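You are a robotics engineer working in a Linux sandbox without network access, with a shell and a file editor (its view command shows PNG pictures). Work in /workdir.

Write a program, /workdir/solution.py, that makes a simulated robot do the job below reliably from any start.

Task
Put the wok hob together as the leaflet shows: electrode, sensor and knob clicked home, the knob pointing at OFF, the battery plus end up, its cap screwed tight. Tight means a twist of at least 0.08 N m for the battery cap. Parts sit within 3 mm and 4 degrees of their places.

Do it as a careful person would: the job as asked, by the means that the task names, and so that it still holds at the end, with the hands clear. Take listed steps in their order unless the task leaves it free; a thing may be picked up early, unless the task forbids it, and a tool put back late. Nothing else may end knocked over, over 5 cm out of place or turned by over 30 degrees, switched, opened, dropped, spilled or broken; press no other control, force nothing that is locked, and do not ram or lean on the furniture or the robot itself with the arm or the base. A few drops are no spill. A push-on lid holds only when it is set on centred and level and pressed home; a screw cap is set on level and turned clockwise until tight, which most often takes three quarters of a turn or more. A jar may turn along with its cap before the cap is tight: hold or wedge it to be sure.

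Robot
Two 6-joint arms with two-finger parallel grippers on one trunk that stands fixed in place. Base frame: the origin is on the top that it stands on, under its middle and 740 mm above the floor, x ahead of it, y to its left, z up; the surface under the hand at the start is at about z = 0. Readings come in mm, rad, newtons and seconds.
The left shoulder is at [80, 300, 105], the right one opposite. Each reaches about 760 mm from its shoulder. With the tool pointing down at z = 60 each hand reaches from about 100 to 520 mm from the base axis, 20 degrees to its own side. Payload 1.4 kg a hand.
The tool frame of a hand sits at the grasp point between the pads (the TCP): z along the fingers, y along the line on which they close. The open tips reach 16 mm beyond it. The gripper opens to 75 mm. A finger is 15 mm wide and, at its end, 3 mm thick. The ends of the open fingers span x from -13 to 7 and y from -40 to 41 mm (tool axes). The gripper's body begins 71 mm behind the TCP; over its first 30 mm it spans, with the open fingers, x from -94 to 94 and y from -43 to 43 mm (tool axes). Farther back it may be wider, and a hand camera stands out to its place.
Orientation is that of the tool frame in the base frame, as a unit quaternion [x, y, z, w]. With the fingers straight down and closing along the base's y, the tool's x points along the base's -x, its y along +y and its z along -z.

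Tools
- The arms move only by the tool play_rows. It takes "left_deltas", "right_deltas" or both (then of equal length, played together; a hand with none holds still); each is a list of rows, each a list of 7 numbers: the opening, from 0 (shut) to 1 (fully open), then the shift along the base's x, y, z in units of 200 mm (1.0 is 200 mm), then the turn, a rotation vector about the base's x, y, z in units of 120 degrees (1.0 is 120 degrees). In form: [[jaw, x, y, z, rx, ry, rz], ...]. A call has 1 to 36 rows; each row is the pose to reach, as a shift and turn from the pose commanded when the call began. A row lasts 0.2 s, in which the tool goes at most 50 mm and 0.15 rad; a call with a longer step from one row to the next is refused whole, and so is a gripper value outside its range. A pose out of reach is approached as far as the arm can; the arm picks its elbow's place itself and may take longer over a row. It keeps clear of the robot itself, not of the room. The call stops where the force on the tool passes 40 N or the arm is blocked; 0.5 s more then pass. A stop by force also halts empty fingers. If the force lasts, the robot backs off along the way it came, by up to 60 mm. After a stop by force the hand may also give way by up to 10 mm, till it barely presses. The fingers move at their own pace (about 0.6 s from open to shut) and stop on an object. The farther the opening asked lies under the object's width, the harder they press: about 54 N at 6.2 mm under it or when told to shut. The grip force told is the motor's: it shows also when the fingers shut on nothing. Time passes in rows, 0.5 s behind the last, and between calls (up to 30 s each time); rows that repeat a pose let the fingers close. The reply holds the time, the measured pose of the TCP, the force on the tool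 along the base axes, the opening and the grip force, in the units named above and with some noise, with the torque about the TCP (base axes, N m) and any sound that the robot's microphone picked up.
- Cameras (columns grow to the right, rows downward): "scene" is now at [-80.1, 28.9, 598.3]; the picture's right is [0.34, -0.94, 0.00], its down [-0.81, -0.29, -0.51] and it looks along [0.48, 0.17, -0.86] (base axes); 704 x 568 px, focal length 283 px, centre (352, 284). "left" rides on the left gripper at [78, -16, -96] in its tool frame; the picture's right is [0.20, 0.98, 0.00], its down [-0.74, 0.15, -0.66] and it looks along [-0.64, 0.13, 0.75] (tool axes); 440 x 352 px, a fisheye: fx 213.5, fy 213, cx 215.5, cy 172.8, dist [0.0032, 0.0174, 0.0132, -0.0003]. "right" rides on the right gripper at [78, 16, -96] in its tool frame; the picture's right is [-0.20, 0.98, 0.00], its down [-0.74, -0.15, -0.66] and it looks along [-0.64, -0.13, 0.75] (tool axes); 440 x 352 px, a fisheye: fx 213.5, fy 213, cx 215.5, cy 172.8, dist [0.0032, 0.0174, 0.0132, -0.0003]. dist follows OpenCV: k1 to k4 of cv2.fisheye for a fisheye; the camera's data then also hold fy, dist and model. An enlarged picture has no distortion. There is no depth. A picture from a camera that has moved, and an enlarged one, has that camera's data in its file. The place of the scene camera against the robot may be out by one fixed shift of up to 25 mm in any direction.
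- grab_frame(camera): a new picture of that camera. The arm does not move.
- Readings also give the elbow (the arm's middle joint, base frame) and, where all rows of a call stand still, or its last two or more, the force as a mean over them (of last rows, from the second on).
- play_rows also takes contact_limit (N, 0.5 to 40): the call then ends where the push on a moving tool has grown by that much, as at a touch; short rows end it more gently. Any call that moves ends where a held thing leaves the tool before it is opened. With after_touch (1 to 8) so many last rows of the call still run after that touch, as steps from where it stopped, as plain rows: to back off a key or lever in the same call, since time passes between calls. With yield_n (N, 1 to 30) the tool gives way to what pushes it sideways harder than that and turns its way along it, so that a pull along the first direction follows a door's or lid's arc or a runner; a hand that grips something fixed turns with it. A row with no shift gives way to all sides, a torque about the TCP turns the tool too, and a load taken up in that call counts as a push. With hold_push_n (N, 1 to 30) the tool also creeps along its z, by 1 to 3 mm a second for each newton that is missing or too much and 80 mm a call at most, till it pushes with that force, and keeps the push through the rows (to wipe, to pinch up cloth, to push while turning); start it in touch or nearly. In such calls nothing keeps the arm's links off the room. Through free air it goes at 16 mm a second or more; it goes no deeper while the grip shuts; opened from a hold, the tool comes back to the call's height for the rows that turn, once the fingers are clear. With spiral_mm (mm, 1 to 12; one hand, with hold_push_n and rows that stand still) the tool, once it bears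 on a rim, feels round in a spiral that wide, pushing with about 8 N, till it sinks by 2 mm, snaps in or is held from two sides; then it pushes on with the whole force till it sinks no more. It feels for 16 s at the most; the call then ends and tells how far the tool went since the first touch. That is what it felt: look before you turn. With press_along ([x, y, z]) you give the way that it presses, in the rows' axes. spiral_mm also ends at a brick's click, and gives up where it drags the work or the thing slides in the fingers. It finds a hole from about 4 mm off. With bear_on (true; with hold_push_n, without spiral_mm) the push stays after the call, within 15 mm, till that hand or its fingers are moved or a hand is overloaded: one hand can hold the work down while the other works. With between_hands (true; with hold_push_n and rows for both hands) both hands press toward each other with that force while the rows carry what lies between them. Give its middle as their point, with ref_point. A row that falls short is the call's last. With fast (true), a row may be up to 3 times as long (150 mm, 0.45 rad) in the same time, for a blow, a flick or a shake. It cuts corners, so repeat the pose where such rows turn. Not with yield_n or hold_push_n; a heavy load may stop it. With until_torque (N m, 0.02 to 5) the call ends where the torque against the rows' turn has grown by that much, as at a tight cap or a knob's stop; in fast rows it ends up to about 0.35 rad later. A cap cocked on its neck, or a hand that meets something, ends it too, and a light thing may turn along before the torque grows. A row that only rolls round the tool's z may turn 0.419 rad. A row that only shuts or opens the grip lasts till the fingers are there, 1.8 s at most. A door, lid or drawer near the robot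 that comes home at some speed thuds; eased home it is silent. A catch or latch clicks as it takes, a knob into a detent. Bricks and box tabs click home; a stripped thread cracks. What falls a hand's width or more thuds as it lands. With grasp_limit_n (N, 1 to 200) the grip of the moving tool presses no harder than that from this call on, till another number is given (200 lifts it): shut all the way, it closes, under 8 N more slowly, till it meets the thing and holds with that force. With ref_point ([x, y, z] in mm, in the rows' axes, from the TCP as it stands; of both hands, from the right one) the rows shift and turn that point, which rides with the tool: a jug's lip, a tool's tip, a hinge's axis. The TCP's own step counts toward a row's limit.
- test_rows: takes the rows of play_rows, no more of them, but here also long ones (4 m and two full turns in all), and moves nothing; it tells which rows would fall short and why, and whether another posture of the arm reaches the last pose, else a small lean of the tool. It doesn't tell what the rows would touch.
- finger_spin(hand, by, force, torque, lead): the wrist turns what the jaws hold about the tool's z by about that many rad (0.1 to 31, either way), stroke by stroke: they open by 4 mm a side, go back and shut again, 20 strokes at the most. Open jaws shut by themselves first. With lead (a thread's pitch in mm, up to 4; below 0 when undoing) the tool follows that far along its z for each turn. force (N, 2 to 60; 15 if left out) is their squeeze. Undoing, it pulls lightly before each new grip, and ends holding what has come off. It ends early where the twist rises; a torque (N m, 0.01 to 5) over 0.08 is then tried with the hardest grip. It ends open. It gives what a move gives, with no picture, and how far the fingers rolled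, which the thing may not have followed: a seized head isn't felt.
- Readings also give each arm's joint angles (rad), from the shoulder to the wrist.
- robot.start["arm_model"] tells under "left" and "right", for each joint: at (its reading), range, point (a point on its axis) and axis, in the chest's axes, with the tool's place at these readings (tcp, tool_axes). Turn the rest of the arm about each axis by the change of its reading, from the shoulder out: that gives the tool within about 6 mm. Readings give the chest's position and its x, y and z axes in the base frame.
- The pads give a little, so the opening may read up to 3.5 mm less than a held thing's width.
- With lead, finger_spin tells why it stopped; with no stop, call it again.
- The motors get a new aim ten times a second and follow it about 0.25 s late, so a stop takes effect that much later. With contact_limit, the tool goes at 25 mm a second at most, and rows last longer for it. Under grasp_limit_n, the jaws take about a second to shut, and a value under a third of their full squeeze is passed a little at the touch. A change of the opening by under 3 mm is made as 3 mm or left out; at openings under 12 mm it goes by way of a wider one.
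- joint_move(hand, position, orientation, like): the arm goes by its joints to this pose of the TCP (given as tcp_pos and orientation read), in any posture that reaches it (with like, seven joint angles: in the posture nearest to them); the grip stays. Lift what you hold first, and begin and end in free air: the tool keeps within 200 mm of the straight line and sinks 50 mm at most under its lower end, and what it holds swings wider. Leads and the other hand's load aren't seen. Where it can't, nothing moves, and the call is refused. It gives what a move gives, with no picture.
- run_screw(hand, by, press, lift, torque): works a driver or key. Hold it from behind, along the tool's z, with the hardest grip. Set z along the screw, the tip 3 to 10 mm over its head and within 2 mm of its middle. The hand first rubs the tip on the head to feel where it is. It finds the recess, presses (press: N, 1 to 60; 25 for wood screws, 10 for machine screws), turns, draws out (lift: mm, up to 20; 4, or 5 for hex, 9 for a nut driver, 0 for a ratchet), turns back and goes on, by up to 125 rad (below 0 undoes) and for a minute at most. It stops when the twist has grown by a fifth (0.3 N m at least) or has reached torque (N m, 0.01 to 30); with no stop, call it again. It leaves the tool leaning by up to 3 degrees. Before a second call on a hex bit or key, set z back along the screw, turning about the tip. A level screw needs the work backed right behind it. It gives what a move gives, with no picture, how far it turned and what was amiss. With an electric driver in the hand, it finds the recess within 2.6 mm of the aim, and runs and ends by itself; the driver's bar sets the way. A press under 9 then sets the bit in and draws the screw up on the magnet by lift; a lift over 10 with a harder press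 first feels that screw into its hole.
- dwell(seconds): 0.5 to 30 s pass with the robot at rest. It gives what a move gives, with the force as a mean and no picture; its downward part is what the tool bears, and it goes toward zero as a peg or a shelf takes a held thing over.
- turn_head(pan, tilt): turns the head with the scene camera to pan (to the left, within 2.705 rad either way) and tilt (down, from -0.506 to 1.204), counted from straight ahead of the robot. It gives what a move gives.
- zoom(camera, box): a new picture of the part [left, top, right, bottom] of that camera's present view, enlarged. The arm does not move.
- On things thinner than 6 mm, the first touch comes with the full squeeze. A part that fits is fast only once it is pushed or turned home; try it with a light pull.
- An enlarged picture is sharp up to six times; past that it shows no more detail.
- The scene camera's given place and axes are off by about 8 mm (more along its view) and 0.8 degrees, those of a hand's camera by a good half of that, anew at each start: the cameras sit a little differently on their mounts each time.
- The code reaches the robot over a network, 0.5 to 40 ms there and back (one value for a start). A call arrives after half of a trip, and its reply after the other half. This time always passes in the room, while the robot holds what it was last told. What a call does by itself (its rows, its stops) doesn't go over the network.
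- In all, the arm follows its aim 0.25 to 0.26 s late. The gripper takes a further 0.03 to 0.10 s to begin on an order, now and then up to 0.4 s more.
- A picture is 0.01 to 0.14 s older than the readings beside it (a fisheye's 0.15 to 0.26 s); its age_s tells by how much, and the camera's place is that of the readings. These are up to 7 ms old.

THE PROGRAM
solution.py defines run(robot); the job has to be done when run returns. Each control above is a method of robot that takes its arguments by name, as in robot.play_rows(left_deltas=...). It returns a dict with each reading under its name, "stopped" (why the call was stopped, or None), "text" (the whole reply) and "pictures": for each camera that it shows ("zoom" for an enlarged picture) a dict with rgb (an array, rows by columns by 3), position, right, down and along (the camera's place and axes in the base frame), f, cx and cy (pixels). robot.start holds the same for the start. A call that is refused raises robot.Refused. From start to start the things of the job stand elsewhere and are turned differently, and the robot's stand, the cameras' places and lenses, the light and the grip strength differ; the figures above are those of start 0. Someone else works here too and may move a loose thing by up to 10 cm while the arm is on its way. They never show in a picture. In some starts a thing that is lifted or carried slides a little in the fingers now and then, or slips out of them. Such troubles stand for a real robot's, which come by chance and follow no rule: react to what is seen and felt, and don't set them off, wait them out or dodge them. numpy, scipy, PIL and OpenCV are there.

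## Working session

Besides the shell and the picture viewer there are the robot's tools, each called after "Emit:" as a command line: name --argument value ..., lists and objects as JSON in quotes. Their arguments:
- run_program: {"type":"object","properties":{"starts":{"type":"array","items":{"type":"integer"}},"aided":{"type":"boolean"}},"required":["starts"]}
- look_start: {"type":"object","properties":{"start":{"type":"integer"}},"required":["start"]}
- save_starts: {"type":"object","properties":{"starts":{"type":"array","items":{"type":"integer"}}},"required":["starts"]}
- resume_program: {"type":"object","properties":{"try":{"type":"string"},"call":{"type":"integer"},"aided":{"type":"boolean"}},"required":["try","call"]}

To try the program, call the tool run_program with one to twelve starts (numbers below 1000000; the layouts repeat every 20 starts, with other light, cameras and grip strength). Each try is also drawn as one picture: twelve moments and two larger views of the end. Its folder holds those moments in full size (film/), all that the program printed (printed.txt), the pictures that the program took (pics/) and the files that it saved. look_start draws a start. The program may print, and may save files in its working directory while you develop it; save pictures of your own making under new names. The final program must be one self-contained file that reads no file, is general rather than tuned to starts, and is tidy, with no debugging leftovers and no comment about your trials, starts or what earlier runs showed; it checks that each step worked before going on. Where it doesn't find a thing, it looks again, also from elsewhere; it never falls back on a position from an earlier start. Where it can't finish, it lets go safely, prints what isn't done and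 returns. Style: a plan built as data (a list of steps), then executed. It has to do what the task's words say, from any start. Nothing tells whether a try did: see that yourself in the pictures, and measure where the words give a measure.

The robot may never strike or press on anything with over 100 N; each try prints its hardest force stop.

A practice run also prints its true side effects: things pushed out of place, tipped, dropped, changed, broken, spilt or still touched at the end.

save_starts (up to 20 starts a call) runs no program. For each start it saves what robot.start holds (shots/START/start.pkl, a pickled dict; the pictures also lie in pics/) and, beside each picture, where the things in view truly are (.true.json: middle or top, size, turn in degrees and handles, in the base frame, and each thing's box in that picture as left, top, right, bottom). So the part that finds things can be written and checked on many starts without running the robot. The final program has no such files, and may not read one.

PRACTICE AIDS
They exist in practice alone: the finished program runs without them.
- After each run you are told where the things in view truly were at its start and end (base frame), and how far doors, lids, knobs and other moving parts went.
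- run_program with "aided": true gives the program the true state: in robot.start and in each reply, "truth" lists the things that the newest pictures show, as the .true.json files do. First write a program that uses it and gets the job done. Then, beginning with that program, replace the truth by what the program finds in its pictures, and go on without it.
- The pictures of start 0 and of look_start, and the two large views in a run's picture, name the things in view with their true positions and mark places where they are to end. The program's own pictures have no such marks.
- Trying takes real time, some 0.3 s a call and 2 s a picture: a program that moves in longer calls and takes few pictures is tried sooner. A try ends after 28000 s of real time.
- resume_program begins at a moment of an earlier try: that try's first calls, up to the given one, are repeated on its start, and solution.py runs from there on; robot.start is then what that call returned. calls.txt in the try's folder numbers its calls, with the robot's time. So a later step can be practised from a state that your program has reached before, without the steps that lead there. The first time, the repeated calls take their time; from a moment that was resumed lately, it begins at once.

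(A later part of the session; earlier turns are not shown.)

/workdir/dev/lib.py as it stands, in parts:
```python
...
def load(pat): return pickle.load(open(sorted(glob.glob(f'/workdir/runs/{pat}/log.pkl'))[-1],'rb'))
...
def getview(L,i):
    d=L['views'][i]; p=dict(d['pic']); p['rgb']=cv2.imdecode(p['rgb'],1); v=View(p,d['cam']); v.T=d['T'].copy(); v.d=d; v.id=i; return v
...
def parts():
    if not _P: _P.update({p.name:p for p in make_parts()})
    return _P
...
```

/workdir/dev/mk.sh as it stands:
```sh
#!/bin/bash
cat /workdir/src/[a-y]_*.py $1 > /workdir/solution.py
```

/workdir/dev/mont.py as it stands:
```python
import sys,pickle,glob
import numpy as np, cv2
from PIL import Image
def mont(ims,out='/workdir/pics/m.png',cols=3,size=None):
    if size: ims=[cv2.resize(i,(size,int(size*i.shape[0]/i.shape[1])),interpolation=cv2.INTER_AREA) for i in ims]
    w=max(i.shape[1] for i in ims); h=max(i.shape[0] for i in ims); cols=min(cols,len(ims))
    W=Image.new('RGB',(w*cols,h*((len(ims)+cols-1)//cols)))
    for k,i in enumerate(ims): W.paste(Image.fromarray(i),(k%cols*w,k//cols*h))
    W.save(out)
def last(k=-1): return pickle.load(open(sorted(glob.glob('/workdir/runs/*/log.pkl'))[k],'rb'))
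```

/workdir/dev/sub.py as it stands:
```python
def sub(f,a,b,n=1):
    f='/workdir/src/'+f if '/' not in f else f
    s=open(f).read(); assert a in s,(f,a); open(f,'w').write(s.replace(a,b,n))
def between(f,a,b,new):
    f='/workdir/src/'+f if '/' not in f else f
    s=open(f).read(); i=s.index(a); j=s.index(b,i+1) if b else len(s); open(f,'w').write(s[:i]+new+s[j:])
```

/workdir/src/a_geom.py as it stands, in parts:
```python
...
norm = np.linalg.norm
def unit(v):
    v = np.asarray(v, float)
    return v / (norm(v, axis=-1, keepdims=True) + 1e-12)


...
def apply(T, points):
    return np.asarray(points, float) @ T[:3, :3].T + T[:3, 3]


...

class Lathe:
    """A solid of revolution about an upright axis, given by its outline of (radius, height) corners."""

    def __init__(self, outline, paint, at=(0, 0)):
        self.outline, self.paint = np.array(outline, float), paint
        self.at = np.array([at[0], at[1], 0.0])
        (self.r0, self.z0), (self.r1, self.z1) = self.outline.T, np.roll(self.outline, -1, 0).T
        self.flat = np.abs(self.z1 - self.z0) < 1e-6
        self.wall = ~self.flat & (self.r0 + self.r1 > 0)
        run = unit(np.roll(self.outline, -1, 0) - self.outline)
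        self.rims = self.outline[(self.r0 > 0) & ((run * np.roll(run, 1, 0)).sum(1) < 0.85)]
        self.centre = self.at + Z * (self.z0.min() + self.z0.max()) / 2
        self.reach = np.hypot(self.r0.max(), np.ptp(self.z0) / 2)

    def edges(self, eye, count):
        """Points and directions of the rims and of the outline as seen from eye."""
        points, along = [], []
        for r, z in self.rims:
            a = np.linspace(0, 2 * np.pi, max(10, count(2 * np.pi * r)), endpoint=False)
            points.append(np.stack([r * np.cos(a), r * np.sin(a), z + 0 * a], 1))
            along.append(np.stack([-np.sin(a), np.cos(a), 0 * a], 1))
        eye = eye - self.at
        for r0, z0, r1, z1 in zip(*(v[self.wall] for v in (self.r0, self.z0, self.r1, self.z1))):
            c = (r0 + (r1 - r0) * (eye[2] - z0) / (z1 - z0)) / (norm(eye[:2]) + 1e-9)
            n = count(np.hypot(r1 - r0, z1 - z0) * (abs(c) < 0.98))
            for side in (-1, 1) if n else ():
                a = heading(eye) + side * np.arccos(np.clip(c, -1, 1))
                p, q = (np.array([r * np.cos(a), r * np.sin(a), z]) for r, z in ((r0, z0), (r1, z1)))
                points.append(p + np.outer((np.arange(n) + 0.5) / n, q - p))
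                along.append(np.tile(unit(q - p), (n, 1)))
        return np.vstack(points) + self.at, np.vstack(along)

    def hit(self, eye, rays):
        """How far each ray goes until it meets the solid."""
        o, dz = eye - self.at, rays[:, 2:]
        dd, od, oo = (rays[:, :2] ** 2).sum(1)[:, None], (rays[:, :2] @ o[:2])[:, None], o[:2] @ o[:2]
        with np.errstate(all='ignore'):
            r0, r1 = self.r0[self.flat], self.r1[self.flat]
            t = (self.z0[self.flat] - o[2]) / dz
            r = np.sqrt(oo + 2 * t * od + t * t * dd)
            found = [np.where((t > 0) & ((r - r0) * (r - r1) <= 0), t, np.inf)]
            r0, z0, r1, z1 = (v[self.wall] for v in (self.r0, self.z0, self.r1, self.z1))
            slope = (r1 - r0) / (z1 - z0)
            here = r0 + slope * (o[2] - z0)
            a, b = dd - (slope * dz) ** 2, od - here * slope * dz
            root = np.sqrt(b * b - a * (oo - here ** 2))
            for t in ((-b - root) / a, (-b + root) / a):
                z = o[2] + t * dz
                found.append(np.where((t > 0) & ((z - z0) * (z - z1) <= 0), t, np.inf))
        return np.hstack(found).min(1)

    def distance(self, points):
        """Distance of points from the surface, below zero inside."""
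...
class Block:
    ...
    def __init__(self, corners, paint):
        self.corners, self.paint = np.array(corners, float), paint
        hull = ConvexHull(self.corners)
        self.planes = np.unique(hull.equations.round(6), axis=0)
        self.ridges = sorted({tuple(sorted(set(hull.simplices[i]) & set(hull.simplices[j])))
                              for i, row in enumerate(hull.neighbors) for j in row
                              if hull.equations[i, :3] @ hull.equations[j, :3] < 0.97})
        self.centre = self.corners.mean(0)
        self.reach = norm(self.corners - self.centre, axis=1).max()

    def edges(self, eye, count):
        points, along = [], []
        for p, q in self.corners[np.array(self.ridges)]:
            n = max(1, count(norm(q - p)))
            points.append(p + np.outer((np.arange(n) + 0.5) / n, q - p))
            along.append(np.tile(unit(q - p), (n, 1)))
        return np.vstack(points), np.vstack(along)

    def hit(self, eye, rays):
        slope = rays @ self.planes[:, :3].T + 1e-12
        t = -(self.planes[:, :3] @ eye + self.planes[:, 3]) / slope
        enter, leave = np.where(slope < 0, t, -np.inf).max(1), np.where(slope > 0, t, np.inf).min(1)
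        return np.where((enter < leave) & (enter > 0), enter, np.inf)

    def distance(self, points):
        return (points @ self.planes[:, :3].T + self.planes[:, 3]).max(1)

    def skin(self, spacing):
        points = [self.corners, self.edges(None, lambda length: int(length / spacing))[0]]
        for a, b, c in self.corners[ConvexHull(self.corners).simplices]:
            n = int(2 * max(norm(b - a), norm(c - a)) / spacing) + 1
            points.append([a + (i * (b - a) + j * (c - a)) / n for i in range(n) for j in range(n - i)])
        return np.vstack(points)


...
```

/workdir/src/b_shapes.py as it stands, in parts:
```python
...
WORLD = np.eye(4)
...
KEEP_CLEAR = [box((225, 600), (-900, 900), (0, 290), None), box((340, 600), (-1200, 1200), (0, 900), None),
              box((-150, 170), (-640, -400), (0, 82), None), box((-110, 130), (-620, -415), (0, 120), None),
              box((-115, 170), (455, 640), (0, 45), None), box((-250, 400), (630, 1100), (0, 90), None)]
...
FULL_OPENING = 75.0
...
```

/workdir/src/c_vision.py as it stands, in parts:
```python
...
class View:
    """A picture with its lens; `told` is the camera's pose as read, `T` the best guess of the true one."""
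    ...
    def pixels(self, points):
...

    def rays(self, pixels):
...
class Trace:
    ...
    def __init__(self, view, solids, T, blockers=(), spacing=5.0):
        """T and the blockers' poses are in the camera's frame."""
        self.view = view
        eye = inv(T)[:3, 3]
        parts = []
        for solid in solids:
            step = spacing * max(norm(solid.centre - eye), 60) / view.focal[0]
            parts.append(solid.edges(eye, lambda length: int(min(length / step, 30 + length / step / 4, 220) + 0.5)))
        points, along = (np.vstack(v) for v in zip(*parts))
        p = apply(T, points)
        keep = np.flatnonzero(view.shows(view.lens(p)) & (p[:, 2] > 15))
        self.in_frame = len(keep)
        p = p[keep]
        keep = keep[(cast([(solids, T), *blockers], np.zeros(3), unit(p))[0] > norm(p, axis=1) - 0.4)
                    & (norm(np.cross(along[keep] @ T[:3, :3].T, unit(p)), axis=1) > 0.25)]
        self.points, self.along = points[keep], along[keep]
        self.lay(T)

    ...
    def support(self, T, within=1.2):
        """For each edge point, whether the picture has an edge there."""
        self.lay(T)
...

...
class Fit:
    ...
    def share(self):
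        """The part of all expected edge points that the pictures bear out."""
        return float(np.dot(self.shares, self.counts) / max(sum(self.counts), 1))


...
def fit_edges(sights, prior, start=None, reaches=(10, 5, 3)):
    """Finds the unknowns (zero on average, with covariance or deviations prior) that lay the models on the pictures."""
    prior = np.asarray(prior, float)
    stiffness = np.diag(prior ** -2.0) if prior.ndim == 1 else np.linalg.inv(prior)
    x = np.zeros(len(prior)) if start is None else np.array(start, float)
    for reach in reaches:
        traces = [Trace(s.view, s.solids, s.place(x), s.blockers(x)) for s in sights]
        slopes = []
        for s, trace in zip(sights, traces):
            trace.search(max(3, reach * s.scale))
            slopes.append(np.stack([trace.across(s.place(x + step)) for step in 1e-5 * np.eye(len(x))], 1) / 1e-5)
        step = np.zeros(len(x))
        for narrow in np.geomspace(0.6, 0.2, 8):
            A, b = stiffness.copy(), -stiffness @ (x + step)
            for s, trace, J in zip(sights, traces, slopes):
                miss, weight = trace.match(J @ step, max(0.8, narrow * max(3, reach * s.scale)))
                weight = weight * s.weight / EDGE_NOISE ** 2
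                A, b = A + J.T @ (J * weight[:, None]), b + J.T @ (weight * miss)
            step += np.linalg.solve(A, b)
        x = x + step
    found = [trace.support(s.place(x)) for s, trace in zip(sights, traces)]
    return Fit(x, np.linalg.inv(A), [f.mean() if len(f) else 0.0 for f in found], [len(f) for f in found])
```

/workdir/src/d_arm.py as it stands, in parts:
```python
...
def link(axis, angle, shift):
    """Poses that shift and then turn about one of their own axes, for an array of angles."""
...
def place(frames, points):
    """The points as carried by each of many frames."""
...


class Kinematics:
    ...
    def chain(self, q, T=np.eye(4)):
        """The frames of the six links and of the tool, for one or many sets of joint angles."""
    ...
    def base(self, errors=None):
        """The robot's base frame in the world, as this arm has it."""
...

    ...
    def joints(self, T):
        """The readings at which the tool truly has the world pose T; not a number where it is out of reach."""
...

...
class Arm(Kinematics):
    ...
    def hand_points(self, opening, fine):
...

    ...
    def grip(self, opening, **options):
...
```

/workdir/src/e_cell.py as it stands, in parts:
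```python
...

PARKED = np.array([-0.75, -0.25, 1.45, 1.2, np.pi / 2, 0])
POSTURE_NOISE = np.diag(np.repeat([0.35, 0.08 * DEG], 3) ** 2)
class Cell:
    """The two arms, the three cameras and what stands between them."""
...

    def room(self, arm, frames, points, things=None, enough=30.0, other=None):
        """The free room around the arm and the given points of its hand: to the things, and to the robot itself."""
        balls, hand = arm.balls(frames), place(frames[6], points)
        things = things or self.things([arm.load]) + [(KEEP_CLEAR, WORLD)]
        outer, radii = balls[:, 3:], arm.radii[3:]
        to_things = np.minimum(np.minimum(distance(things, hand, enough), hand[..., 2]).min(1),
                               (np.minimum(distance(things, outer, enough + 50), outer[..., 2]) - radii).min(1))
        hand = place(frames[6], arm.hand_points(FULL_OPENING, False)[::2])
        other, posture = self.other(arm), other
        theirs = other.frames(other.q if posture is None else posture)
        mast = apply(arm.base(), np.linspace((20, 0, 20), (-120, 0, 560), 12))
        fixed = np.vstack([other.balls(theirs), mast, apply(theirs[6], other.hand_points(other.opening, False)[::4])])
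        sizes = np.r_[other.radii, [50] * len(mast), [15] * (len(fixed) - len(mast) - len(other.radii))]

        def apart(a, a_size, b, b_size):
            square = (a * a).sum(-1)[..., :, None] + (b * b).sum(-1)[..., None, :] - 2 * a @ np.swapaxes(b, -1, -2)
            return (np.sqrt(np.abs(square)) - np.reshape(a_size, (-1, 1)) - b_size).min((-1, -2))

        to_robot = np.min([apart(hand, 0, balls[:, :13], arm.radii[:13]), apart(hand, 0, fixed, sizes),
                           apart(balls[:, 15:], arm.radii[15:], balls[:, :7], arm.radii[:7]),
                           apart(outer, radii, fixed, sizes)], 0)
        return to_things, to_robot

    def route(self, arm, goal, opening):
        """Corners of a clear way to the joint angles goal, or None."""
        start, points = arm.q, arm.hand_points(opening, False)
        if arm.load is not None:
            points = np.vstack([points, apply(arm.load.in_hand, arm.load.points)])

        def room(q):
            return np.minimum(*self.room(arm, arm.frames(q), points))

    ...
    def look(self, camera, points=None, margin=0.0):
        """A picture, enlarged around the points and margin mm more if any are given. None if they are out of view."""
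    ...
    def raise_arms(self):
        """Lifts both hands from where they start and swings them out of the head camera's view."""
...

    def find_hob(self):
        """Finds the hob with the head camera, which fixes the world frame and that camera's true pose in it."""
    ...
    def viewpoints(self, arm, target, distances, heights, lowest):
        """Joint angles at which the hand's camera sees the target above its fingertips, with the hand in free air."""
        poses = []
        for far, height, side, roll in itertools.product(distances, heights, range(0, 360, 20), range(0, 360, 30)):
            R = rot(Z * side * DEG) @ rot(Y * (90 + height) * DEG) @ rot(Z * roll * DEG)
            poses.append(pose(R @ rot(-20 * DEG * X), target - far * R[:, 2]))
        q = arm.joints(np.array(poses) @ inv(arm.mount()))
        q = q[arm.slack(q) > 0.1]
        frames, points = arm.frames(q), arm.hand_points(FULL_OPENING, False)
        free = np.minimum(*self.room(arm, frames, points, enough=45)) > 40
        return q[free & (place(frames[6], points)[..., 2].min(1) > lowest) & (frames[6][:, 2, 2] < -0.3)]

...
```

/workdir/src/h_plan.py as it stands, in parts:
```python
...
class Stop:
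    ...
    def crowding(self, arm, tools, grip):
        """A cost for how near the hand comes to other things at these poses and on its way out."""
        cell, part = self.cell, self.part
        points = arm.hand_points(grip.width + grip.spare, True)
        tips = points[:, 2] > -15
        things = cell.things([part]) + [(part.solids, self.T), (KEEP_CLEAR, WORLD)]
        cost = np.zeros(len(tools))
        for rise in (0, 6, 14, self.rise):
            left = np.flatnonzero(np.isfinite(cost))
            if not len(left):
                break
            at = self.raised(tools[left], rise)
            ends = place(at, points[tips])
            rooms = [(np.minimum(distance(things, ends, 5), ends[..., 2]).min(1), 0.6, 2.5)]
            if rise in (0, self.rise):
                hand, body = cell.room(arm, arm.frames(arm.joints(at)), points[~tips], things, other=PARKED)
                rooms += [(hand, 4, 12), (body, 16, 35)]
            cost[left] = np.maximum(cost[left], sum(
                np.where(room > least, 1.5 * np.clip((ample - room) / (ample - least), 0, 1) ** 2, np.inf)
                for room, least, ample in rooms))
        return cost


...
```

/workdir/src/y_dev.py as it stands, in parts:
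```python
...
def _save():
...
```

View /workdir/pics/m.png

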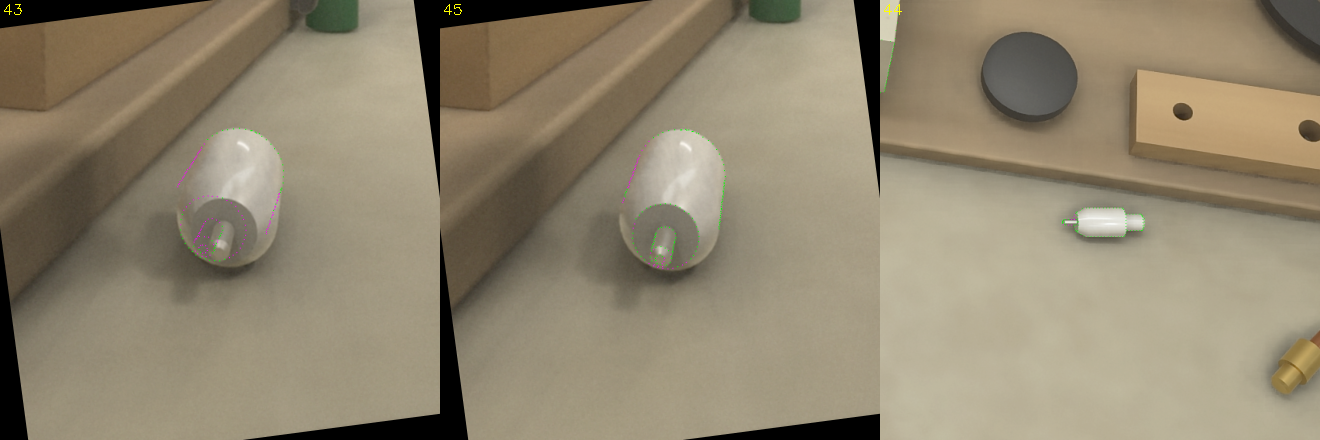

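```bash
cd /workdir/dev; cat > p1.py <<'E'
from sub import *
sub('a_geom.py','''        run = unit(np.roll(self.outline, -1, 0) - self.outline)
        self.rims = self.outline[(self.r0 > 0) & ((run * np.roll(run, 1, 0)).sum(1) < 0.85)]
''','''        faces = unit(np.stack([self.z1 - self.z0, self.r0 - self.r1], 1))
        self.rims = [(r, z, np.array(pair)) for (r, z), *pair in zip(self.outline, faces, np.roll(faces, 1, 0)) if r]
''')
between('a_geom.py','''        """Points and directions of the rims and''','''        for r0, z0, r1, z1 in zip(*(v[self.wall]''','''        """Points and directions of the edges seen from eye, and whether each is on an outline or only a crease."""
        found, eye = [], eye - self.at
        for r, z, faces in self.rims:
            a = np.linspace(0, 2 * np.pi, max(10, count(2 * np.pi * r)), endpoint=False)
            facing = faces @ [eye[0] * np.cos(a) + eye[1] * np.sin(a) - r, eye[2] - z + 0 * a] > 0
            outline = facing[0] != facing[1]
            if faces[0] @ faces[1] > 0.85:
                a, outline = a[outline], outline[outline]
            found.append((np.stack([r * np.cos(a), r * np.sin(a), z + 0 * a], 1) + self.at,
                          np.stack([-np.sin(a), np.cos(a), 0 * a], 1), outline))
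''')
sub('a_geom.py','''                p, q = (np.array([r * np.cos(a), r * np.sin(a), z]) for r, z in ((r0, z0), (r1, z1)))
                points.append(p + np.outer((np.arange(n) + 0.5) / n, q - p))
                along.append(np.tile(unit(q - p), (n, 1)))
        return np.vstack(points) + self.at, np.vstack(along)
''','''                p, q = (self.at + (r * np.cos(a), r * np.sin(a), z) for r, z in ((r0, z0), (r1, z1)))
                found.append(straight_edge(p, q, n, True))
        return found
''')
sub('a_geom.py','''class Lathe:''','''def straight_edge(p, q, count, outline):
    return p + np.outer((np.arange(count) + 0.5) / count, q - p), np.tile(unit(q - p), (count, 1)), np.full(count, outline)


class Lathe:''')
between('a_geom.py','''        self.ridges = sorted(''','''        self.centre = self.corners.mean''','''        self.ridges = [(*self.corners[np.intersect1d(hull.simplices[i], hull.simplices[j])], hull.equations[[i, j], :3])
                       for i, row in enumerate(hull.neighbors) for j in row
                       if i < j and hull.equations[i, :3] @ hull.equations[j, :3] < 0.97]
''')
between('a_geom.py','''    def edges(self, eye, count):
        points, along = [], []
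        for p, q in self.corners''','''    def hit(self, eye, rays):
        slope''','''    def edges(self, eye, count):
        return [straight_edge(p, q, max(1, count(norm(q - p))), np.prod(faces @ (eye - p)) < 0)
                for p, q, faces in self.ridges]

''')
sub('a_geom.py','''[self.corners, self.edges(None, lambda length: int(length / spacing))[0]]''','''[self.corners] + [edge[0] for edge in self.edges(Z, lambda length: int(length / spacing))]''')
sub('c_vision.py','''        parts = []
''','''        edges = []
''')
sub('c_vision.py','''            parts.append(solid.edges(eye, lambda length: int(min(length / step, 30 + length / step / 4, 220) + 0.5)))
        points, along = (np.vstack(v) for v in zip(*parts))
''','''            edges += solid.edges(eye, lambda length: int(min(length / step, 30 + length / step / 4, 220) + 0.5))
        points, along, outline = map(np.concatenate, zip(*edges))
''')
sub('c_vision.py','''        self.in_frame = len(keep)
''','')
sub('c_vision.py','''self.points, self.along = points[keep], along[keep]''','''self.points, self.along, self.outline = points[keep], along[keep], outline[keep]''')
sub('c_vision.py','''found = [trace.support(s.place(x)) for''','''found = [trace.support(s.place(x))[trace.outline] for''')
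sub('c_vision.py','''all expected edge points''','''all expected outline points''')
sub('e_cell.py','[-0.75, -0.25, 1.45, 1.2, np.pi / 2, 0]','[-0.7, -0.7, 1.3, 1.2, np.pi / 2, 0]')
between('e_cell.py','    def room(self','    def route(','''    def room(self, arm, q, points, things=None, enough=30.0, opening=FULL_OPENING, other=None):
        """The free room at the postures q: from the arm and points of its hand to the things, and to the robot itself."""
        frames = arm.frames(q)
        balls, hand = arm.balls(frames), place(frames[6], points)
        things = things or self.things([arm.load]) + [(KEEP_CLEAR, WORLD)]
        outer, radii = balls[:, 3:], arm.radii[3:]
        to_things = np.minimum(np.minimum(distance(things, hand, enough), hand[..., 2]).min(1),
                               (np.minimum(distance(things, outer, enough + 50), outer[..., 2]) - radii).min(1))
        other, posture = self.other(arm), other
        theirs = other.frames(other.q if posture is None else posture)
        mast = apply(arm.base(), np.linspace((20, 0, 20), (-120, 0, 560), 12))
        fixed = np.vstack([other.balls(theirs), mast, apply(theirs[6], other.hand_points(other.opening, False)[::4])])
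        sizes = np.r_[other.radii, [50] * len(mast), [15] * (len(fixed) - len(mast) - len(other.radii))] + 12

        def apart(a, a_size, b, b_size):
            square = (a * a).sum(-1)[..., :, None] + (b * b).sum(-1)[..., None, :] - 2 * a @ np.swapaxes(b, -1, -2)
            return (np.sqrt(np.abs(square)) - np.reshape(a_size, (-1, 1)) - b_size).min((-1, -2))

        points = arm.hand_points(opening, False)
        padding = np.where(points[:, 0] < 10, np.clip(8 - points[:, 2] / 5, 0, 24), 4)
        to_robot = [apart(place(frames[6], points), 0, fixed, sizes), apart(outer, radii, fixed, sizes)]
        for frames in (frames, arm.chain(q)):
            balls = arm.balls(frames)
            to_robot += [apart(place(frames[6], points), padding, balls[:, :9], arm.radii[:9]),
                         apart(place(frames[6], points), 0, balls[:, 9:13], arm.radii[9:13]),
                         apart(balls[:, 15:], arm.radii[15:] + 20, balls[:, :7], arm.radii[:7])]
        return to_things, np.min(to_robot, 0)

''')
sub('e_cell.py','self.room(arm, arm.frames(q), points))','self.room(arm, q, points, opening=opening))')
sub('e_cell.py','self.room(arm, frames, points, enough=45)','self.room(arm, q, points, enough=45)')
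sub('h_plan.py','''cell.room(arm, arm.frames(arm.joints(at)), points[~tips], things, other=PARKED)
                rooms += [(hand, 4, 12), (body, 16, 35)]''','''cell.room(arm, arm.joints(at), points[~tips], things, 12, grip.width + grip.spare, PARKED)
                rooms += [(hand, 4, 12), (body, 5, 25)]''')
E
python3 p1.py
cat > e9.py <<'E'
def run(robot):
    c=Cell(robot)
    try:
        c.raise_arms(); c.find_hob(); c.tag='tile'
        for x in (-240,-60,120):
            for y in (-380,-180,20,220,420): c.look('scene',(x,y,12),125)
        c.tag='full'; c.look('scene')
        _LOG['truth']=c.link.truth
    finally: _save()
E
./mk.sh e9.py
```

```text
(no output)
```

Emit:
run_program --starts '[2,4,5,6,7,10,11,12,15,17]' --aided true

```text
start 2: the program ran to its end; ended at 11 s after 23 calls; force stops 0; side effects: none; picture: runs/011_start2/film.png
truly, at the start (base frame, mm): burner head middle [464.0, -125.0, 32.0], turned -90.0 degrees; flame ring middle [464.0, -258.0, 19.0], turned -90.0 degrees; ring cover middle [336.0, -258.0, 19.0], turned -90.0 degrees; inner flame crown middle [363.0, -160.0, 23.0], turned 21.0 degrees; inner flame cover middle [151.0, -257.0, 8.0], turned 7.0 degrees; wok stand middle [418.0, 444.0, 49.0], turned -180.0 degrees; knob collar middle [262.0, 340.0, 17.0], turned -90.0 degrees; hob battery middle [247.0, -285.0, 37.0], turned -90.0 degrees; spark electrode middle [279.0, -178.0, 18.0], turned -180.0 degrees; flame sensor middle [220.0, -196.0, 18.0], turned -175.0 degrees; hob knob middle [220.0, 270.0, 25.0], turned 2.0 degrees; battery cap middle [199.0, 384.0, 13.0], turned 165.0 degrees; orange t-shirt middle [368.0, -428.0, 36.0], its own corners (two of the hem, then the upper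 outer ends) [[372.0, -507.0, 5.0], [364.0, -435.0, 5.0], [466.0, -379.0, 5.0], [291.0, -483.0, 5.0]], the middle of its top edge [391.0, -344.0, 9.0], 21% lying open; washing basket middle [377.0, -431.0, 40.0], turned 0.0 degrees; wok hob case middle [372.0, 80.0, 53.0], turned -90.0 degrees; gas rail leaflet middle [641.0, 315.0, 133.0], turned -90.0 degrees
truly, at the end (base frame, mm): burner head middle [464.0, -125.0, 32.0], turned -90.0 degrees; flame ring middle [464.0, -258.0, 19.0], turned -90.0 degrees; ring cover middle [336.0, -258.0, 19.0], turned -90.0 degrees; inner flame crown middle [363.0, -160.0, 23.0], turned 21.0 degrees; inner flame cover middle [151.0, -257.0, 8.0], turned 7.0 degrees; wok stand middle [418.0, 444.0, 49.0], turned -180.0 degrees; knob collar middle [262.0, 340.0, 17.0], turned -90.0 degrees; hob battery middle [247.0, -285.0, 37.0], turned -90.0 degrees; spark electrode middle [279.0, -178.0, 18.0], turned -180.0 degrees; flame sensor middle [220.0, -196.0, 18.0], turned -175.0 degrees; hob knob middle [220.0, 270.0, 25.0], turned 2.0 degrees; battery cap middle [199.0, 384.0, 13.0], turned 165.0 degrees; orange t-shirt middle [368.0, -428.0, 36.0], its own corners (two of the hem, then the upper outer ends) [[372.0, -507.0, 5.0], [364.0, -435.0, 5.0], [466.0, -379.0, 5.0], [291.0, -483.0, 5.0]], the middle of its top edge [391.0, -344.0, 9.0], 21% lying open

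start 4: the program ran to its end; ended at 10 s after 23 calls; force stops 0; side effects: none; picture: runs/011_start4/film.png
truly, at the start (base frame, mm): burner head middle [464.0, -75.0, 32.0], turned -90.0 degrees; flame ring middle [464.0, -208.0, 19.0], turned -90.0 degrees; ring cover middle [336.0, -208.0, 19.0], turned -90.0 degrees; inner flame crown middle [361.0, -67.0, 23.0], turned -78.0 degrees; inner flame cover middle [277.0, -86.0, 20.0], turned -111.0 degrees; wok stand middle [420.0, 385.0, 49.0], turned -90.0 degrees; knob collar middle [342.0, 539.0, 13.0], turned -131.0 degrees; hob battery middle [176.0, -262.0, 25.0], turned 139.0 degrees; spark electrode middle [184.0, -114.0, 6.0], turned -117.0 degrees; flame sensor middle [222.0, -150.0, 18.0], turned 5.0 degrees; hob knob middle [162.0, 293.0, 13.0], turned 20.0 degrees; battery cap middle [177.0, 433.0, 13.0], turned -96.0 degrees; orange t-shirt middle [368.0, -378.0, 36.0], its own corners (two of the hem, then the upper outer ends) [[372.0, -457.0, 5.0], [364.0, -385.0, 5.0], [466.0, -329.0, 5.0], [291.0, -433.0, 5.0]], the middle of its top edge [391.0, -294.0, 9.0], 21% lying open; washing basket middle [377.0, -381.0, 40.0], turned 0.0 degrees; wok hob case middle [372.0, 130.0, 53.0], turned -90.0 degrees; wok hob work board middle [372.0, 130.0, 13.0], turned -90.0 degrees
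truly, at the end (base frame, mm): burner head middle [464.0, -75.0, 32.0], turned -90.0 degrees; flame ring middle [464.0, -208.0, 19.0], turned -90.0 degrees; ring cover middle [336.0, -208.0, 19.0], turned -90.0 degrees; inner flame crown middle [361.0, -67.0, 23.0], turned -78.0 degrees; inner flame cover middle [277.0, -86.0, 20.0], turned -111.0 degrees; wok stand middle [420.0, 385.0, 49.0], turned -90.0 degrees; knob collar middle [342.0, 539.0, 13.0], turned -131.0 degrees; hob battery middle [176.0, -262.0, 25.0], turned 139.0 degrees; spark electrode middle [184.0, -114.0, 6.0], turned -117.0 degrees; flame sensor middle [222.0, -150.0, 18.0], turned 5.0 degrees; hob knob middle [162.0, 293.0, 13.0], turned 20.0 degrees; battery cap middle [177.0, 433.0, 13.0], turned -96.0 degrees; orange t-shirt middle [368.0, -378.0, 36.0], its own corners (two of the hem, then the upper outer ends) [[372.0, -457.0, 5.0], [364.0, -385.0, 5.0], [466.0, -329.0, 5.0], [291.0, -433.0, 5.0]], the middle of its top edge [391.0, -294.0, 9.0], 21% lying open

start 5: the program ran to its end; ended at 11 s after 23 calls; force stops 0; side effects: none; picture: runs/011_start5/film.png
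truly, at the start (base frame, mm): burner head middle [456.0, -65.0, 32.0], turned -169.0 degrees; flame ring middle [464.0, -208.0, 19.0], turned -90.0 degrees; ring cover middle [337.0, -188.0, 19.0], turned -86.0 degrees; inner flame crown middle [362.0, -89.0, 23.0], turned -95.0 degrees; inner flame cover middle [195.0, -221.0, 8.0], turned -5.0 degrees; wok stand middle [410.0, 406.0, 49.0], turned 14.0 degrees; knob collar middle [262.0, 390.0, 17.0], turned -90.0 degrees; hob battery middle [247.0, -235.0, 37.0], turned -90.0 degrees; spark electrode middle [267.0, -54.0, 18.0], turned 131.0 degrees; flame sensor middle [201.0, -174.0, 6.0], turned 177.0 degrees; hob knob middle [186.0, 258.0, 13.0], turned -63.0 degrees; battery cap middle [196.0, 507.0, 13.0], turned 47.0 degrees; orange t-shirt middle [368.0, -378.0, 36.0], its own corners (two of the hem, then the upper outer ends) [[372.0, -457.0, 5.0], [364.0, -385.0, 5.0], [466.0, -329.0, 5.0], [291.0, -433.0, 5.0]], the middle of its top edge [391.0, -294.0, 9.0], 21% lying open; washing basket middle [377.0, -381.0, 40.0], turned 0.0 degrees; wok hob case middle [372.0, 130.0, 53.0], turned -90.0 degrees; wok hob work board middle [372.0, 130.0, 13.0], turned -90.0 degrees
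truly, at the end (base frame, mm): burner head middle [456.0, -65.0, 32.0], turned -169.0 degrees; flame ring middle [464.0, -208.0, 19.0], turned -90.0 degrees; ring cover middle [337.0, -188.0, 19.0], turned -86.0 degrees; inner flame crown middle [362.0, -89.0, 23.0], turned -95.0 degrees; inner flame cover middle [195.0, -221.0, 8.0], turned -5.0 degrees; wok stand middle [410.0, 406.0, 49.0], turned 14.0 degrees; knob collar middle [262.0, 390.0, 17.0], turned -90.0 degrees; hob battery middle [247.0, -235.0, 37.0], turned -90.0 degrees; spark electrode middle [267.0, -54.0, 18.0], turned 131.0 degrees; flame sensor middle [201.0, -174.0, 6.0], turned 177.0 degrees; hob knob middle [186.0, 258.0, 13.0], turned -63.0 degrees; orange t-shirt middle [368.0, -378.0, 36.0], its own corners (two of the hem, then the upper outer ends) [[372.0, -457.0, 5.0], [364.0, -385.0, 5.0], [466.0, -329.0, 5.0], [291.0, -433.0, 5.0]], the middle of its top edge [391.0, -294.0, 9.0], 21% lying open

start 6: the program ran to its end; ended at 11 s after 23 calls; force stops 0; side effects: none; picture: runs/011_start6/film.png
truly, at the start (base frame, mm): burner head middle [464.0, -75.0, 32.0], turned -90.0 degrees; flame ring middle [464.0, -208.0, 19.0], turned -90.0 degrees; ring cover middle [336.0, -208.0, 19.0], turned -90.0 degrees; inner flame crown middle [337.0, -72.0, 23.0], turned 93.0 degrees; inner flame cover middle [166.0, -89.0, 8.0], turned 84.0 degrees; wok stand middle [420.0, 385.0, 49.0], turned -90.0 degrees; knob collar middle [262.0, 390.0, 17.0], turned -90.0 degrees; hob battery middle [165.0, -269.0, 25.0], turned -116.0 degrees; spark electrode middle [233.0, -84.0, 18.0], turned -126.0 degrees; flame sensor middle [185.0, -220.0, 7.0], turned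 -156.0 degrees; hob knob middle [181.0, 286.0, 13.0], turned -39.0 degrees; battery cap middle [254.0, 560.0, 15.0], turned 173.0 degrees; orange t-shirt middle [368.0, -378.0, 36.0], its own corners (two of the hem, then the upper outer ends) [[372.0, -457.0, 5.0], [364.0, -385.0, 5.0], [466.0, -329.0, 5.0], [291.0, -433.0, 5.0]], the middle of its top edge [391.0, -294.0, 9.0], 21% lying open; washing basket middle [377.0, -381.0, 40.0], turned 0.0 degrees; wok hob case middle [372.0, 130.0, 53.0], turned -90.0 degrees; wok hob work board middle [372.0, 130.0, 13.0], turned -90.0 degrees
truly, at the end (base frame, mm): burner head middle [464.0, -75.0, 32.0], turned -90.0 degrees; flame ring middle [464.0, -208.0, 19.0], turned -90.0 degrees; ring cover middle [336.0, -208.0, 19.0], turned -90.0 degrees; inner flame crown middle [337.0, -72.0, 23.0], turned 93.0 degrees; inner flame cover middle [166.0, -89.0, 8.0], turned 84.0 degrees; wok stand middle [420.0, 385.0, 49.0], turned -90.0 degrees; knob collar middle [262.0, 390.0, 17.0], turned -90.0 degrees; hob battery middle [165.0, -269.0, 25.0], turned -116.0 degrees; spark electrode middle [233.0, -84.0, 18.0], turned -126.0 degrees; flame sensor middle [185.0, -220.0, 7.0], turned -156.0 degrees; hob knob middle [181.0, 286.0, 13.0], turned -39.0 degrees; battery cap middle [254.0, 560.0, 15.0], turned 173.0 degrees

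start 7: the program ran to its end; ended at 11 s after 23 calls; force stops 0; side effects: none; picture: runs/011_start7/film.png
truly, at the start (base frame, mm): burner head middle [464.0, -175.0, 32.0], turned -90.0 degrees; flame ring middle [464.0, -308.0, 19.0], turned -90.0 degrees; ring cover middle [336.0, -308.0, 19.0], turned -90.0 degrees; inner flame crown middle [374.0, -181.0, 23.0], turned -157.0 degrees; inner flame cover middle [184.0, -324.0, 8.0], turned -162.0 degrees; wok stand middle [420.0, 285.0, 49.0], turned -90.0 degrees; knob collar middle [275.0, 296.0, 17.0], turned 156.0 degrees; hob battery middle [247.0, -335.0, 37.0], turned -90.0 degrees; spark electrode middle [192.0, -204.0, 6.0], turned -171.0 degrees; flame sensor middle [247.0, -280.0, 36.0], turned -90.0 degrees; hob knob middle [156.0, 208.0, 13.0], turned -19.0 degrees; battery cap middle [232.0, 372.0, 25.0], turned -169.0 degrees; orange t-shirt middle [368.0, -478.0, 36.0], its own corners (two of the hem, then the upper outer ends) [[372.0, -557.0, 5.0], [364.0, -485.0, 5.0], [466.0, -429.0, 5.0], [291.0, -533.0, 5.0]], the middle of its top edge [391.0, -394.0, 9.0], 21% lying open; washing basket middle [377.0, -481.0, 40.0], turned 0.0 degrees; gas rail leaflet middle [641.0, 265.0, 133.0], turned -90.0 degrees; wok hob leaflet middle [646.0, -214.0, 133.0], turned -89.0 degrees
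truly, at the end (base frame, mm): burner head middle [464.0, -175.0, 32.0], turned -90.0 degrees; flame ring middle [464.0, -308.0, 19.0], turned -90.0 degrees; ring cover middle [336.0, -308.0, 19.0], turned -90.0 degrees; inner flame crown middle [374.0, -181.0, 23.0], turned -157.0 degrees; inner flame cover middle [184.0, -324.0, 8.0], turned -162.0 degrees; wok stand middle [420.0, 285.0, 49.0], turned -90.0 degrees; knob collar middle [275.0, 296.0, 17.0], turned 156.0 degrees; hob battery middle [247.0, -335.0, 37.0], turned -90.0 degrees; spark electrode middle [192.0, -204.0, 6.0], turned -171.0 degrees; flame sensor middle [247.0, -280.0, 36.0], turned -90.0 degrees; hob knob middle [156.0, 208.0, 13.0], turned -19.0 degrees; battery cap middle [232.0, 372.0, 25.0], turned -169.0 degrees; orange t-shirt middle [368.0, -478.0, 36.0], its own corners (two of the hem, then the upper outer ends) [[372.0, -557.0, 5.0], [364.0, -485.0, 5.0], [466.0, -429.0, 5.0], [291.0, -533.0, 5.0]], the middle of its top edge [391.0, -394.0, 9.0], 21% lying open

start 10: the program ran to its end; ended at 11 s after 23 calls; force stops 0; side effects: none; picture: runs/011_start10/film.png
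truly, at the start (base frame, mm): burner head middle [464.0, -175.0, 32.0], turned -90.0 degrees; flame ring middle [464.0, -308.0, 19.0], turned -90.0 degrees; ring cover middle [321.0, -286.0, 19.0], turned -6.0 degrees; inner flame crown middle [204.0, -127.0, 12.0], turned -180.0 degrees; inner flame cover middle [167.0, -335.0, 8.0], turned -3.0 degrees; wok stand middle [420.0, 285.0, 49.0], turned -90.0 degrees; knob collar middle [280.0, 316.0, 17.0], turned -17.0 degrees; hob battery middle [247.0, -335.0, 37.0], turned -90.0 degrees; spark electrode middle [278.0, -159.0, 18.0], turned -116.0 degrees; flame sensor middle [183.0, -234.0, 7.0], turned -166.0 degrees; hob knob middle [204.0, 187.0, 20.0], turned -88.0 degrees; battery cap middle [252.0, 458.0, 13.0], turned -50.0 degrees; orange t-shirt middle [368.0, -478.0, 36.0], its own corners (two of the hem, then the upper outer ends) [[372.0, -557.0, 5.0], [364.0, -485.0, 5.0], [466.0, -429.0, 5.0], [291.0, -533.0, 5.0]], the middle of its top edge [391.0, -394.0, 9.0], 21% lying open; washing basket middle [377.0, -481.0, 40.0], turned 0.0 degrees; gas rail leaflet middle [641.0, 265.0, 133.0], turned -90.0 degrees; wok hob case middle [372.0, 30.0, 53.0], turned -90.0 degrees
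truly, at the end (base frame, mm): burner head middle [464.0, -175.0, 32.0], turned -90.0 degrees; flame ring middle [464.0, -308.0, 19.0], turned -90.0 degrees; ring cover middle [321.0, -286.0, 19.0], turned -6.0 degrees; inner flame crown middle [204.0, -127.0, 12.0], turned -180.0 degrees; inner flame cover middle [167.0, -335.0, 8.0], turned -3.0 degrees; wok stand middle [420.0, 285.0, 49.0], turned -90.0 degrees; knob collar middle [280.0, 316.0, 17.0], turned -17.0 degrees; hob battery middle [247.0, -335.0, 37.0], turned -90.0 degrees; spark electrode middle [278.0, -159.0, 18.0], turned -116.0 degrees; flame sensor middle [183.0, -234.0, 7.0], turned -166.0 degrees; hob knob middle [204.0, 187.0, 20.0], turned -88.0 degrees; battery cap middle [252.0, 458.0, 13.0], turned -50.0 degrees

start 11: the program ran to its end; ended at 11 s after 23 calls; force stops 0; side effects: none; picture: runs/011_start11/film.png
truly, at the start (base frame, mm): burner head middle [464.0, 25.0, 32.0], turned -90.0 degrees; flame ring middle [464.0, -108.0, 19.0], turned -90.0 degrees; ring cover middle [323.0, -92.0, 19.0], turned -18.0 degrees; inner flame crown middle [371.0, 21.0, 23.0], turned 141.0 degrees; inner flame cover middle [158.0, -62.0, 8.0], turned 108.0 degrees; wok stand middle [420.0, 485.0, 49.0], turned -90.0 degrees; knob collar middle [317.0, 635.0, 14.0], turned 33.0 degrees; hob battery middle [175.0, -148.0, 25.0], turned -69.0 degrees; spark electrode middle [206.0, 58.0, 6.0], turned 159.0 degrees; flame sensor middle [203.0, -115.0, 10.0], turned -164.0 degrees; battery cap middle [197.0, 529.0, 13.0], turned -67.0 degrees; orange t-shirt middle [368.0, -278.0, 36.0], its own corners (two of the hem, then the upper outer ends) [[372.0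, -357.0, 5.0], [364.0, -285.0, 5.0], [466.0, -229.0, 5.0], [291.0, -333.0, 5.0]], the middle of its top edge [391.0, -194.0, 9.0], 21% lying open; wok hob case middle [372.0, 230.0, 53.0], turned -90.0 degrees; washing basket middle [377.0, -281.0, 40.0], turned 0.0 degrees; wok hob work board middle [372.0, 230.0, 13.0], turned -90.0 degrees; gas rail leaflet middle [641.0, 465.0, 133.0], turned -90.0 degrees
truly, at the end (base frame, mm): burner head middle [464.0, 25.0, 32.0], turned -90.0 degrees; flame ring middle [464.0, -108.0, 19.0], turned -90.0 degrees; ring cover middle [323.0, -92.0, 19.0], turned -18.0 degrees; inner flame crown middle [371.0, 21.0, 23.0], turned 141.0 degrees; inner flame cover middle [158.0, -62.0, 8.0], turned 108.0 degrees; wok stand middle [420.0, 485.0, 49.0], turned -90.0 degrees; knob collar middle [317.0, 635.0, 14.0], turned 33.0 degrees; hob battery middle [175.0, -148.0, 25.0], turned -69.0 degrees; spark electrode middle [206.0, 58.0, 6.0], turned 159.0 degrees; flame sensor middle [203.0, -115.0, 10.0], turned -164.0 degrees; hob knob middle [157.0, 392.0, 13.0], turned -73.0 degrees; battery cap middle [197.0, 529.0, 13.0], turned -67.0 degrees

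start 12: the program ran to its end; ended at 11 s after 23 calls; force stops 0; side effects: none; picture: runs/011_start12/film.png
truly, at the start (base frame, mm): burner head middle [464.0, 25.0, 32.0], turned -90.0 degrees; flame ring middle [464.0, -108.0, 19.0], turned -90.0 degrees; ring cover middle [336.0, -108.0, 19.0], turned -90.0 degrees; inner flame crown middle [348.0, 1.0, 23.0], turned -94.0 degrees; inner flame cover middle [227.0, 58.0, 20.0], turned 147.0 degrees; wok stand middle [420.0, 485.0, 49.0], turned -90.0 degrees; knob collar middle [382.0, 622.0, 17.0], turned -16.0 degrees; hob battery middle [176.0, -138.0, 25.0], turned -159.0 degrees; spark electrode middle [155.0, -41.0, 6.0], turned -159.0 degrees; flame sensor middle [158.0, -87.0, 7.0], turned 58.0 degrees; hob knob middle [206.0, 446.0, 21.0], turned -94.0 degrees; battery cap middle [172.0, 597.0, 13.0], turned -35.0 degrees; orange t-shirt middle [368.0, -278.0, 36.0], its own corners (two of the hem, then the upper outer ends) [[372.0, -357.0, 5.0], [364.0, -285.0, 5.0], [466.0, -229.0, 5.0], [291.0, -333.0, 5.0]], the middle of its top edge [391.0, -194.0, 9.0], 21% lying open; wok hob case middle [372.0, 230.0, 53.0], turned -90.0 degrees; washing basket middle [377.0, -281.0, 40.0], turned 0.0 degrees; wok hob work board middle [372.0, 230.0, 13.0], turned -90.0 degrees
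truly, at the end (base frame, mm): burner head middle [464.0, 25.0, 32.0], turned -90.0 degrees; flame ring middle [464.0, -108.0, 19.0], turned -90.0 degrees; ring cover middle [336.0, -108.0, 19.0], turned -90.0 degrees; inner flame crown middle [348.0, 1.0, 23.0], turned -94.0 degrees; inner flame cover middle [227.0, 58.0, 20.0], turned 147.0 degrees; wok stand middle [420.0, 485.0, 49.0], turned -90.0 degrees; knob collar middle [382.0, 622.0, 17.0], turned -16.0 degrees; hob battery middle [176.0, -138.0, 25.0], turned -159.0 degrees; spark electrode middle [155.0, -41.0, 6.0], turned -159.0 degrees; flame sensor middle [158.0, -87.0, 7.0], turned 58.0 degrees; hob knob middle [206.0, 446.0, 21.0], turned -94.0 degrees; battery cap middle [172.0, 597.0, 13.0], turned -35.0 degrees; orange t-shirt middle [368.0, -278.0, 36.0], its own corners (two of the hem, then the upper outer ends) [[372.0, -357.0, 5.0], [364.0, -285.0, 5.0], [466.0, -229.0, 5.0], [291.0, -333.0, 5.0]], the middle of its top edge [391.0, -194.0, 9.0], 21% lying open

start 15: the program ran to its end; ended at 11 s after 23 calls; force stops 0; side effects: none; picture: runs/011_start15/film.png
truly, at the start (base frame, mm): burner head middle [464.0, -225.0, 32.0], turned -90.0 degrees; flame ring middle [464.0, -358.0, 19.0], turned -90.0 degrees; ring cover middle [336.0, -358.0, 19.0], turned -90.0 degrees; inner flame crown middle [187.0, -177.0, 11.0], turned 70.0 degrees; inner flame cover middle [161.0, -264.0, 8.0], turned -31.0 degrees; wok stand middle [433.0, 282.0, 49.0], turned -94.0 degrees; knob collar middle [280.0, 255.0, 17.0], turned 120.0 degrees; spark electrode middle [278.0, -269.0, 18.0], turned -178.0 degrees; flame sensor middle [201.0, -331.0, 7.0], turned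 62.0 degrees; hob knob middle [163.0, 184.0, 13.0], turned 14.0 degrees; battery cap middle [224.0, 340.0, 25.0], turned -103.0 degrees; wok hob leaflet middle [641.0, -255.0, 133.0], turned -90.0 degrees; checked tea towel middle [405.0, 520.0, 21.0], its own corners [[261.0, 520.0, 1.0], [417.0, 456.0, 1.0], [503.0, 584.0, 1.0], [368.0, 563.0, 4.0]], 22% lying open; orange t-shirt middle [368.0, -528.0, 36.0], its own corners (two of the hem, then the upper outer ends) [[372.0, -607.0, 5.0], [364.0, -535.0, 5.0], [466.0, -479.0, 5.0], [291.0, -583.0, 5.0]], the middle of its top edge [391.0, -444.0, 9.0], 21% lying open; gas rail leaflet middle [641.0, 215.0, 133.0], turned -90.0 degrees; washing basket middle [377.0, -531.0, 40.0], turned 0.0 degrees
truly, at the end (base frame, mm): burner head middle [464.0, -225.0, 32.0], turned -90.0 degrees; flame ring middle [464.0, -358.0, 19.0], turned -90.0 degrees; ring cover middle [336.0, -358.0, 19.0], turned -90.0 degrees; inner flame crown middle [187.0, -177.0, 11.0], turned 70.0 degrees; wok stand middle [433.0, 282.0, 49.0], turned -94.0 degrees; knob collar middle [280.0, 255.0, 17.0], turned 120.0 degrees; spark electrode middle [278.0, -269.0, 18.0], turned -178.0 degrees; hob knob middle [163.0, 184.0, 13.0], turned 14.0 degrees; battery cap middle [224.0, 340.0, 25.0], turned -103.0 degrees

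start 17: the program ran to its end; ended at 11 s after 23 calls; force stops 0; side effects: none; picture: runs/011_start17/film.png
truly, at the start (base frame, mm): burner head middle [464.0, -175.0, 32.0], turned -90.0 degrees; flame ring middle [464.0, -308.0, 19.0], turned -90.0 degrees; ring cover middle [336.0, -308.0, 19.0], turned -90.0 degrees; inner flame crown middle [368.0, -164.0, 23.0], turned -161.0 degrees; inner flame cover middle [234.0, -137.0, 20.0], turned -8.0 degrees; wok stand middle [420.0, 285.0, 49.0], turned -90.0 degrees; knob collar middle [276.0, 302.0, 17.0], turned -81.0 degrees; hob battery middle [195.0, -375.0, 25.0], turned 68.0 degrees; spark electrode middle [173.0, -235.0, 6.0], turned -167.0 degrees; flame sensor middle [159.0, -286.0, 7.0], turned -40.0 degrees; hob knob middle [157.0, 156.0, 13.0], turned 66.0 degrees; orange t-shirt middle [368.0, -478.0, 36.0], its own corners (two of the hem, then the upper outer ends) [[372.0, -557.0, 5.0], [364.0, -485.0, 5.0], [466.0, -429.0, 5.0], [291.0, -533.0, 5.0]], the middle of its top edge [391.0, -394.0, 9.0], 21% lying open; washing basket middle [377.0, -481.0, 40.0], turned 0.0 degrees; gas rail leaflet middle [641.0, 265.0, 133.0], turned -90.0 degrees; wok hob leaflet middle [651.0, -191.0, 133.0], turned -91.0 degrees; wok hob case middle [372.0, 30.0, 53.0], turned -90.0 degrees
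truly, at the end (base frame, mm): burner head middle [464.0, -175.0, 32.0], turned -90.0 degrees; flame ring middle [464.0, -308.0, 19.0], turned -90.0 degrees; ring cover middle [336.0, -308.0, 19.0], turned -90.0 degrees; inner flame crown middle [368.0, -164.0, 23.0], turned -161.0 degrees; inner flame cover middle [234.0, -137.0, 20.0], turned -8.0 degrees; wok stand middle [420.0, 285.0, 49.0], turned -90.0 degrees; knob collar middle [276.0, 302.0, 17.0], turned -81.0 degrees; hob battery middle [195.0, -375.0, 25.0], turned 68.0 degrees; spark electrode middle [173.0, -235.0, 6.0], turned -167.0 degrees; flame sensor middle [159.0, -286.0, 7.0], turned -40.0 degrees; hob knob middle [157.0, 156.0, 13.0], turned 66.0 degrees; battery cap middle [188.0, 399.0, 13.0], turned 1.0 degrees; orange t-shirt middle [368.0, -478.0, 36.0], its own corners (two of the hem, then the upper outer ends) [[372.0, -557.0, 5.0], [364.0, -485.0, 5.0], [466.0, -429.0, 5.0], [291.0, -533.0, 5.0]], the middle of its top edge [391.0, -394.0, 9.0], 21% lying open
```

```bash
cd /workdir/dev; grep -h "hob \|scene" ../runs/011*/notes.txt | cut -c1-60 | tr '\n' ' '; cat > t9.py <<'E'
from lib import *
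def plan_view(views, low, high, scale=2.0):
    eye = views[0].T[:3, 3]
    size = (np.subtract(high, low)[::-1] * scale).astype(int)
    cx, cy = (high - eye[:2])[::-1] * scale
    picture = dict(rgb=np.zeros((size[1], size[0], 3), np.float32), f=scale * (eye[2] - 12), cx=cx, cy=cy, right=-Y, down=-X, along=-Z, position=eye)
    plan = View(picture, views[0].camera)
    best = np.zeros(size[::-1], np.float32)
    for view in views:
        corners = np.float32([(1, 1), (3, 1), (3, 3), (1, 3)] * view.size / 4)
        H = cv2.getPerspectiveTransform(corners, np.float32(plan.pixels(eye + 100 * view.rays(corners))))
        inland = np.float32(np.minimum.outer(*(np.bartlett(n) for n in view.size[::-1])))
        inland, rgb = (cv2.warpPerspective(a, H, tuple(size)) for a in (inland, view.rgb))
        better = inland > best
        picture['rgb'][better], best[better] = rgb[better], inland[better]
    return View(picture, views[0].camera)
ims=[]
for k in (5,11,15,4):
    L=load(f'011_start{k}'); t=time.time(); v=plan_view([getview(L,i) for i,d in enumerate(L['views']) if d['tag']=='tile'],np.array((-330,-480)),np.array((210,520))); print(time.time()-t)
    ims.append(cv2.resize(v.rgb.astype(np.uint8),None,fx=.4,fy=.4,interpolation=cv2.INTER_AREA))
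mont(ims,cols=2)
E
python3 t9.py
```

```text
[9s c5 v1] hob 0.94 [0.42, 0.37, 0.33, 0.91, 0.92, 0.9, 0.91 [11s c7 v3] scene [np.float64(0.9462540716612378), np.float6 [9s c5 v1] hob 0.91 [0.4, 0.35, 0.4, 0.56, 0.39, 0.39, 0.27, [11s c7 v3] scene [np.float64(0.9077429983525536), np.float6 [10s c5 v1] hob 0.90 [0.28, 0.32, 0.3, 0.5, 0.49, 0.49, 0.31 [12s c7 v3] scene [np.float64(0.9019933554817275), np.float6 [10s c5 v1] hob 0.96 [0.27, 0.25, 0.23, 0.94, 0.95, 0.93, 0. [12s c7 v3] scene [np.float64(0.9622331691297209), np.float6 [9s c5 v1] hob 0.94 [0.44, 0.32, 0.34, 0.91, 0.91, 0.91, 0.9 [11s c7 v3] scene [np.float64(0.9378068739770867), np.float6 [9s c5 v1] hob 0.96 [0.44, 0.38, 0.38, 0.92, 0.26, 0.92, 0.9 [11s c7 v3] scene [np.float64(0.9644012944983819), np.float6 [9s c5 v1] hob 0.95 [0.55, 0.43, 0.48, 0.28, 0.31, 0.4, 0.95 [10s c7 v3] scene [np.float64(0.9478827361563518), np.float6 [9s c5 v1] hob 0.95 [0.5, 0.41, 0.36, 0.4, 0.37, 0.38, 0.88, [11s c7 v3] scene [np.float64(0.9543973941368078), np.float6 [10s c5 v1] hob 0.96 [0.51, 0.46, 0.49, 0.38, 0.39, 0.38, 0. [12s c7 v3] scene [np.float64(0.9690553745928339), np.float6 [11s c5 v1] hob 0.94 [0.48, 0.37, 0.41, 0.9, 0.9, 0.9, 0.9,  [13s c7 v3] scene [np.float64(0.934640522875817), np.float64 0.7809135913848877
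0.6548371315002441
0.6403982639312744
0.6348743438720703
```

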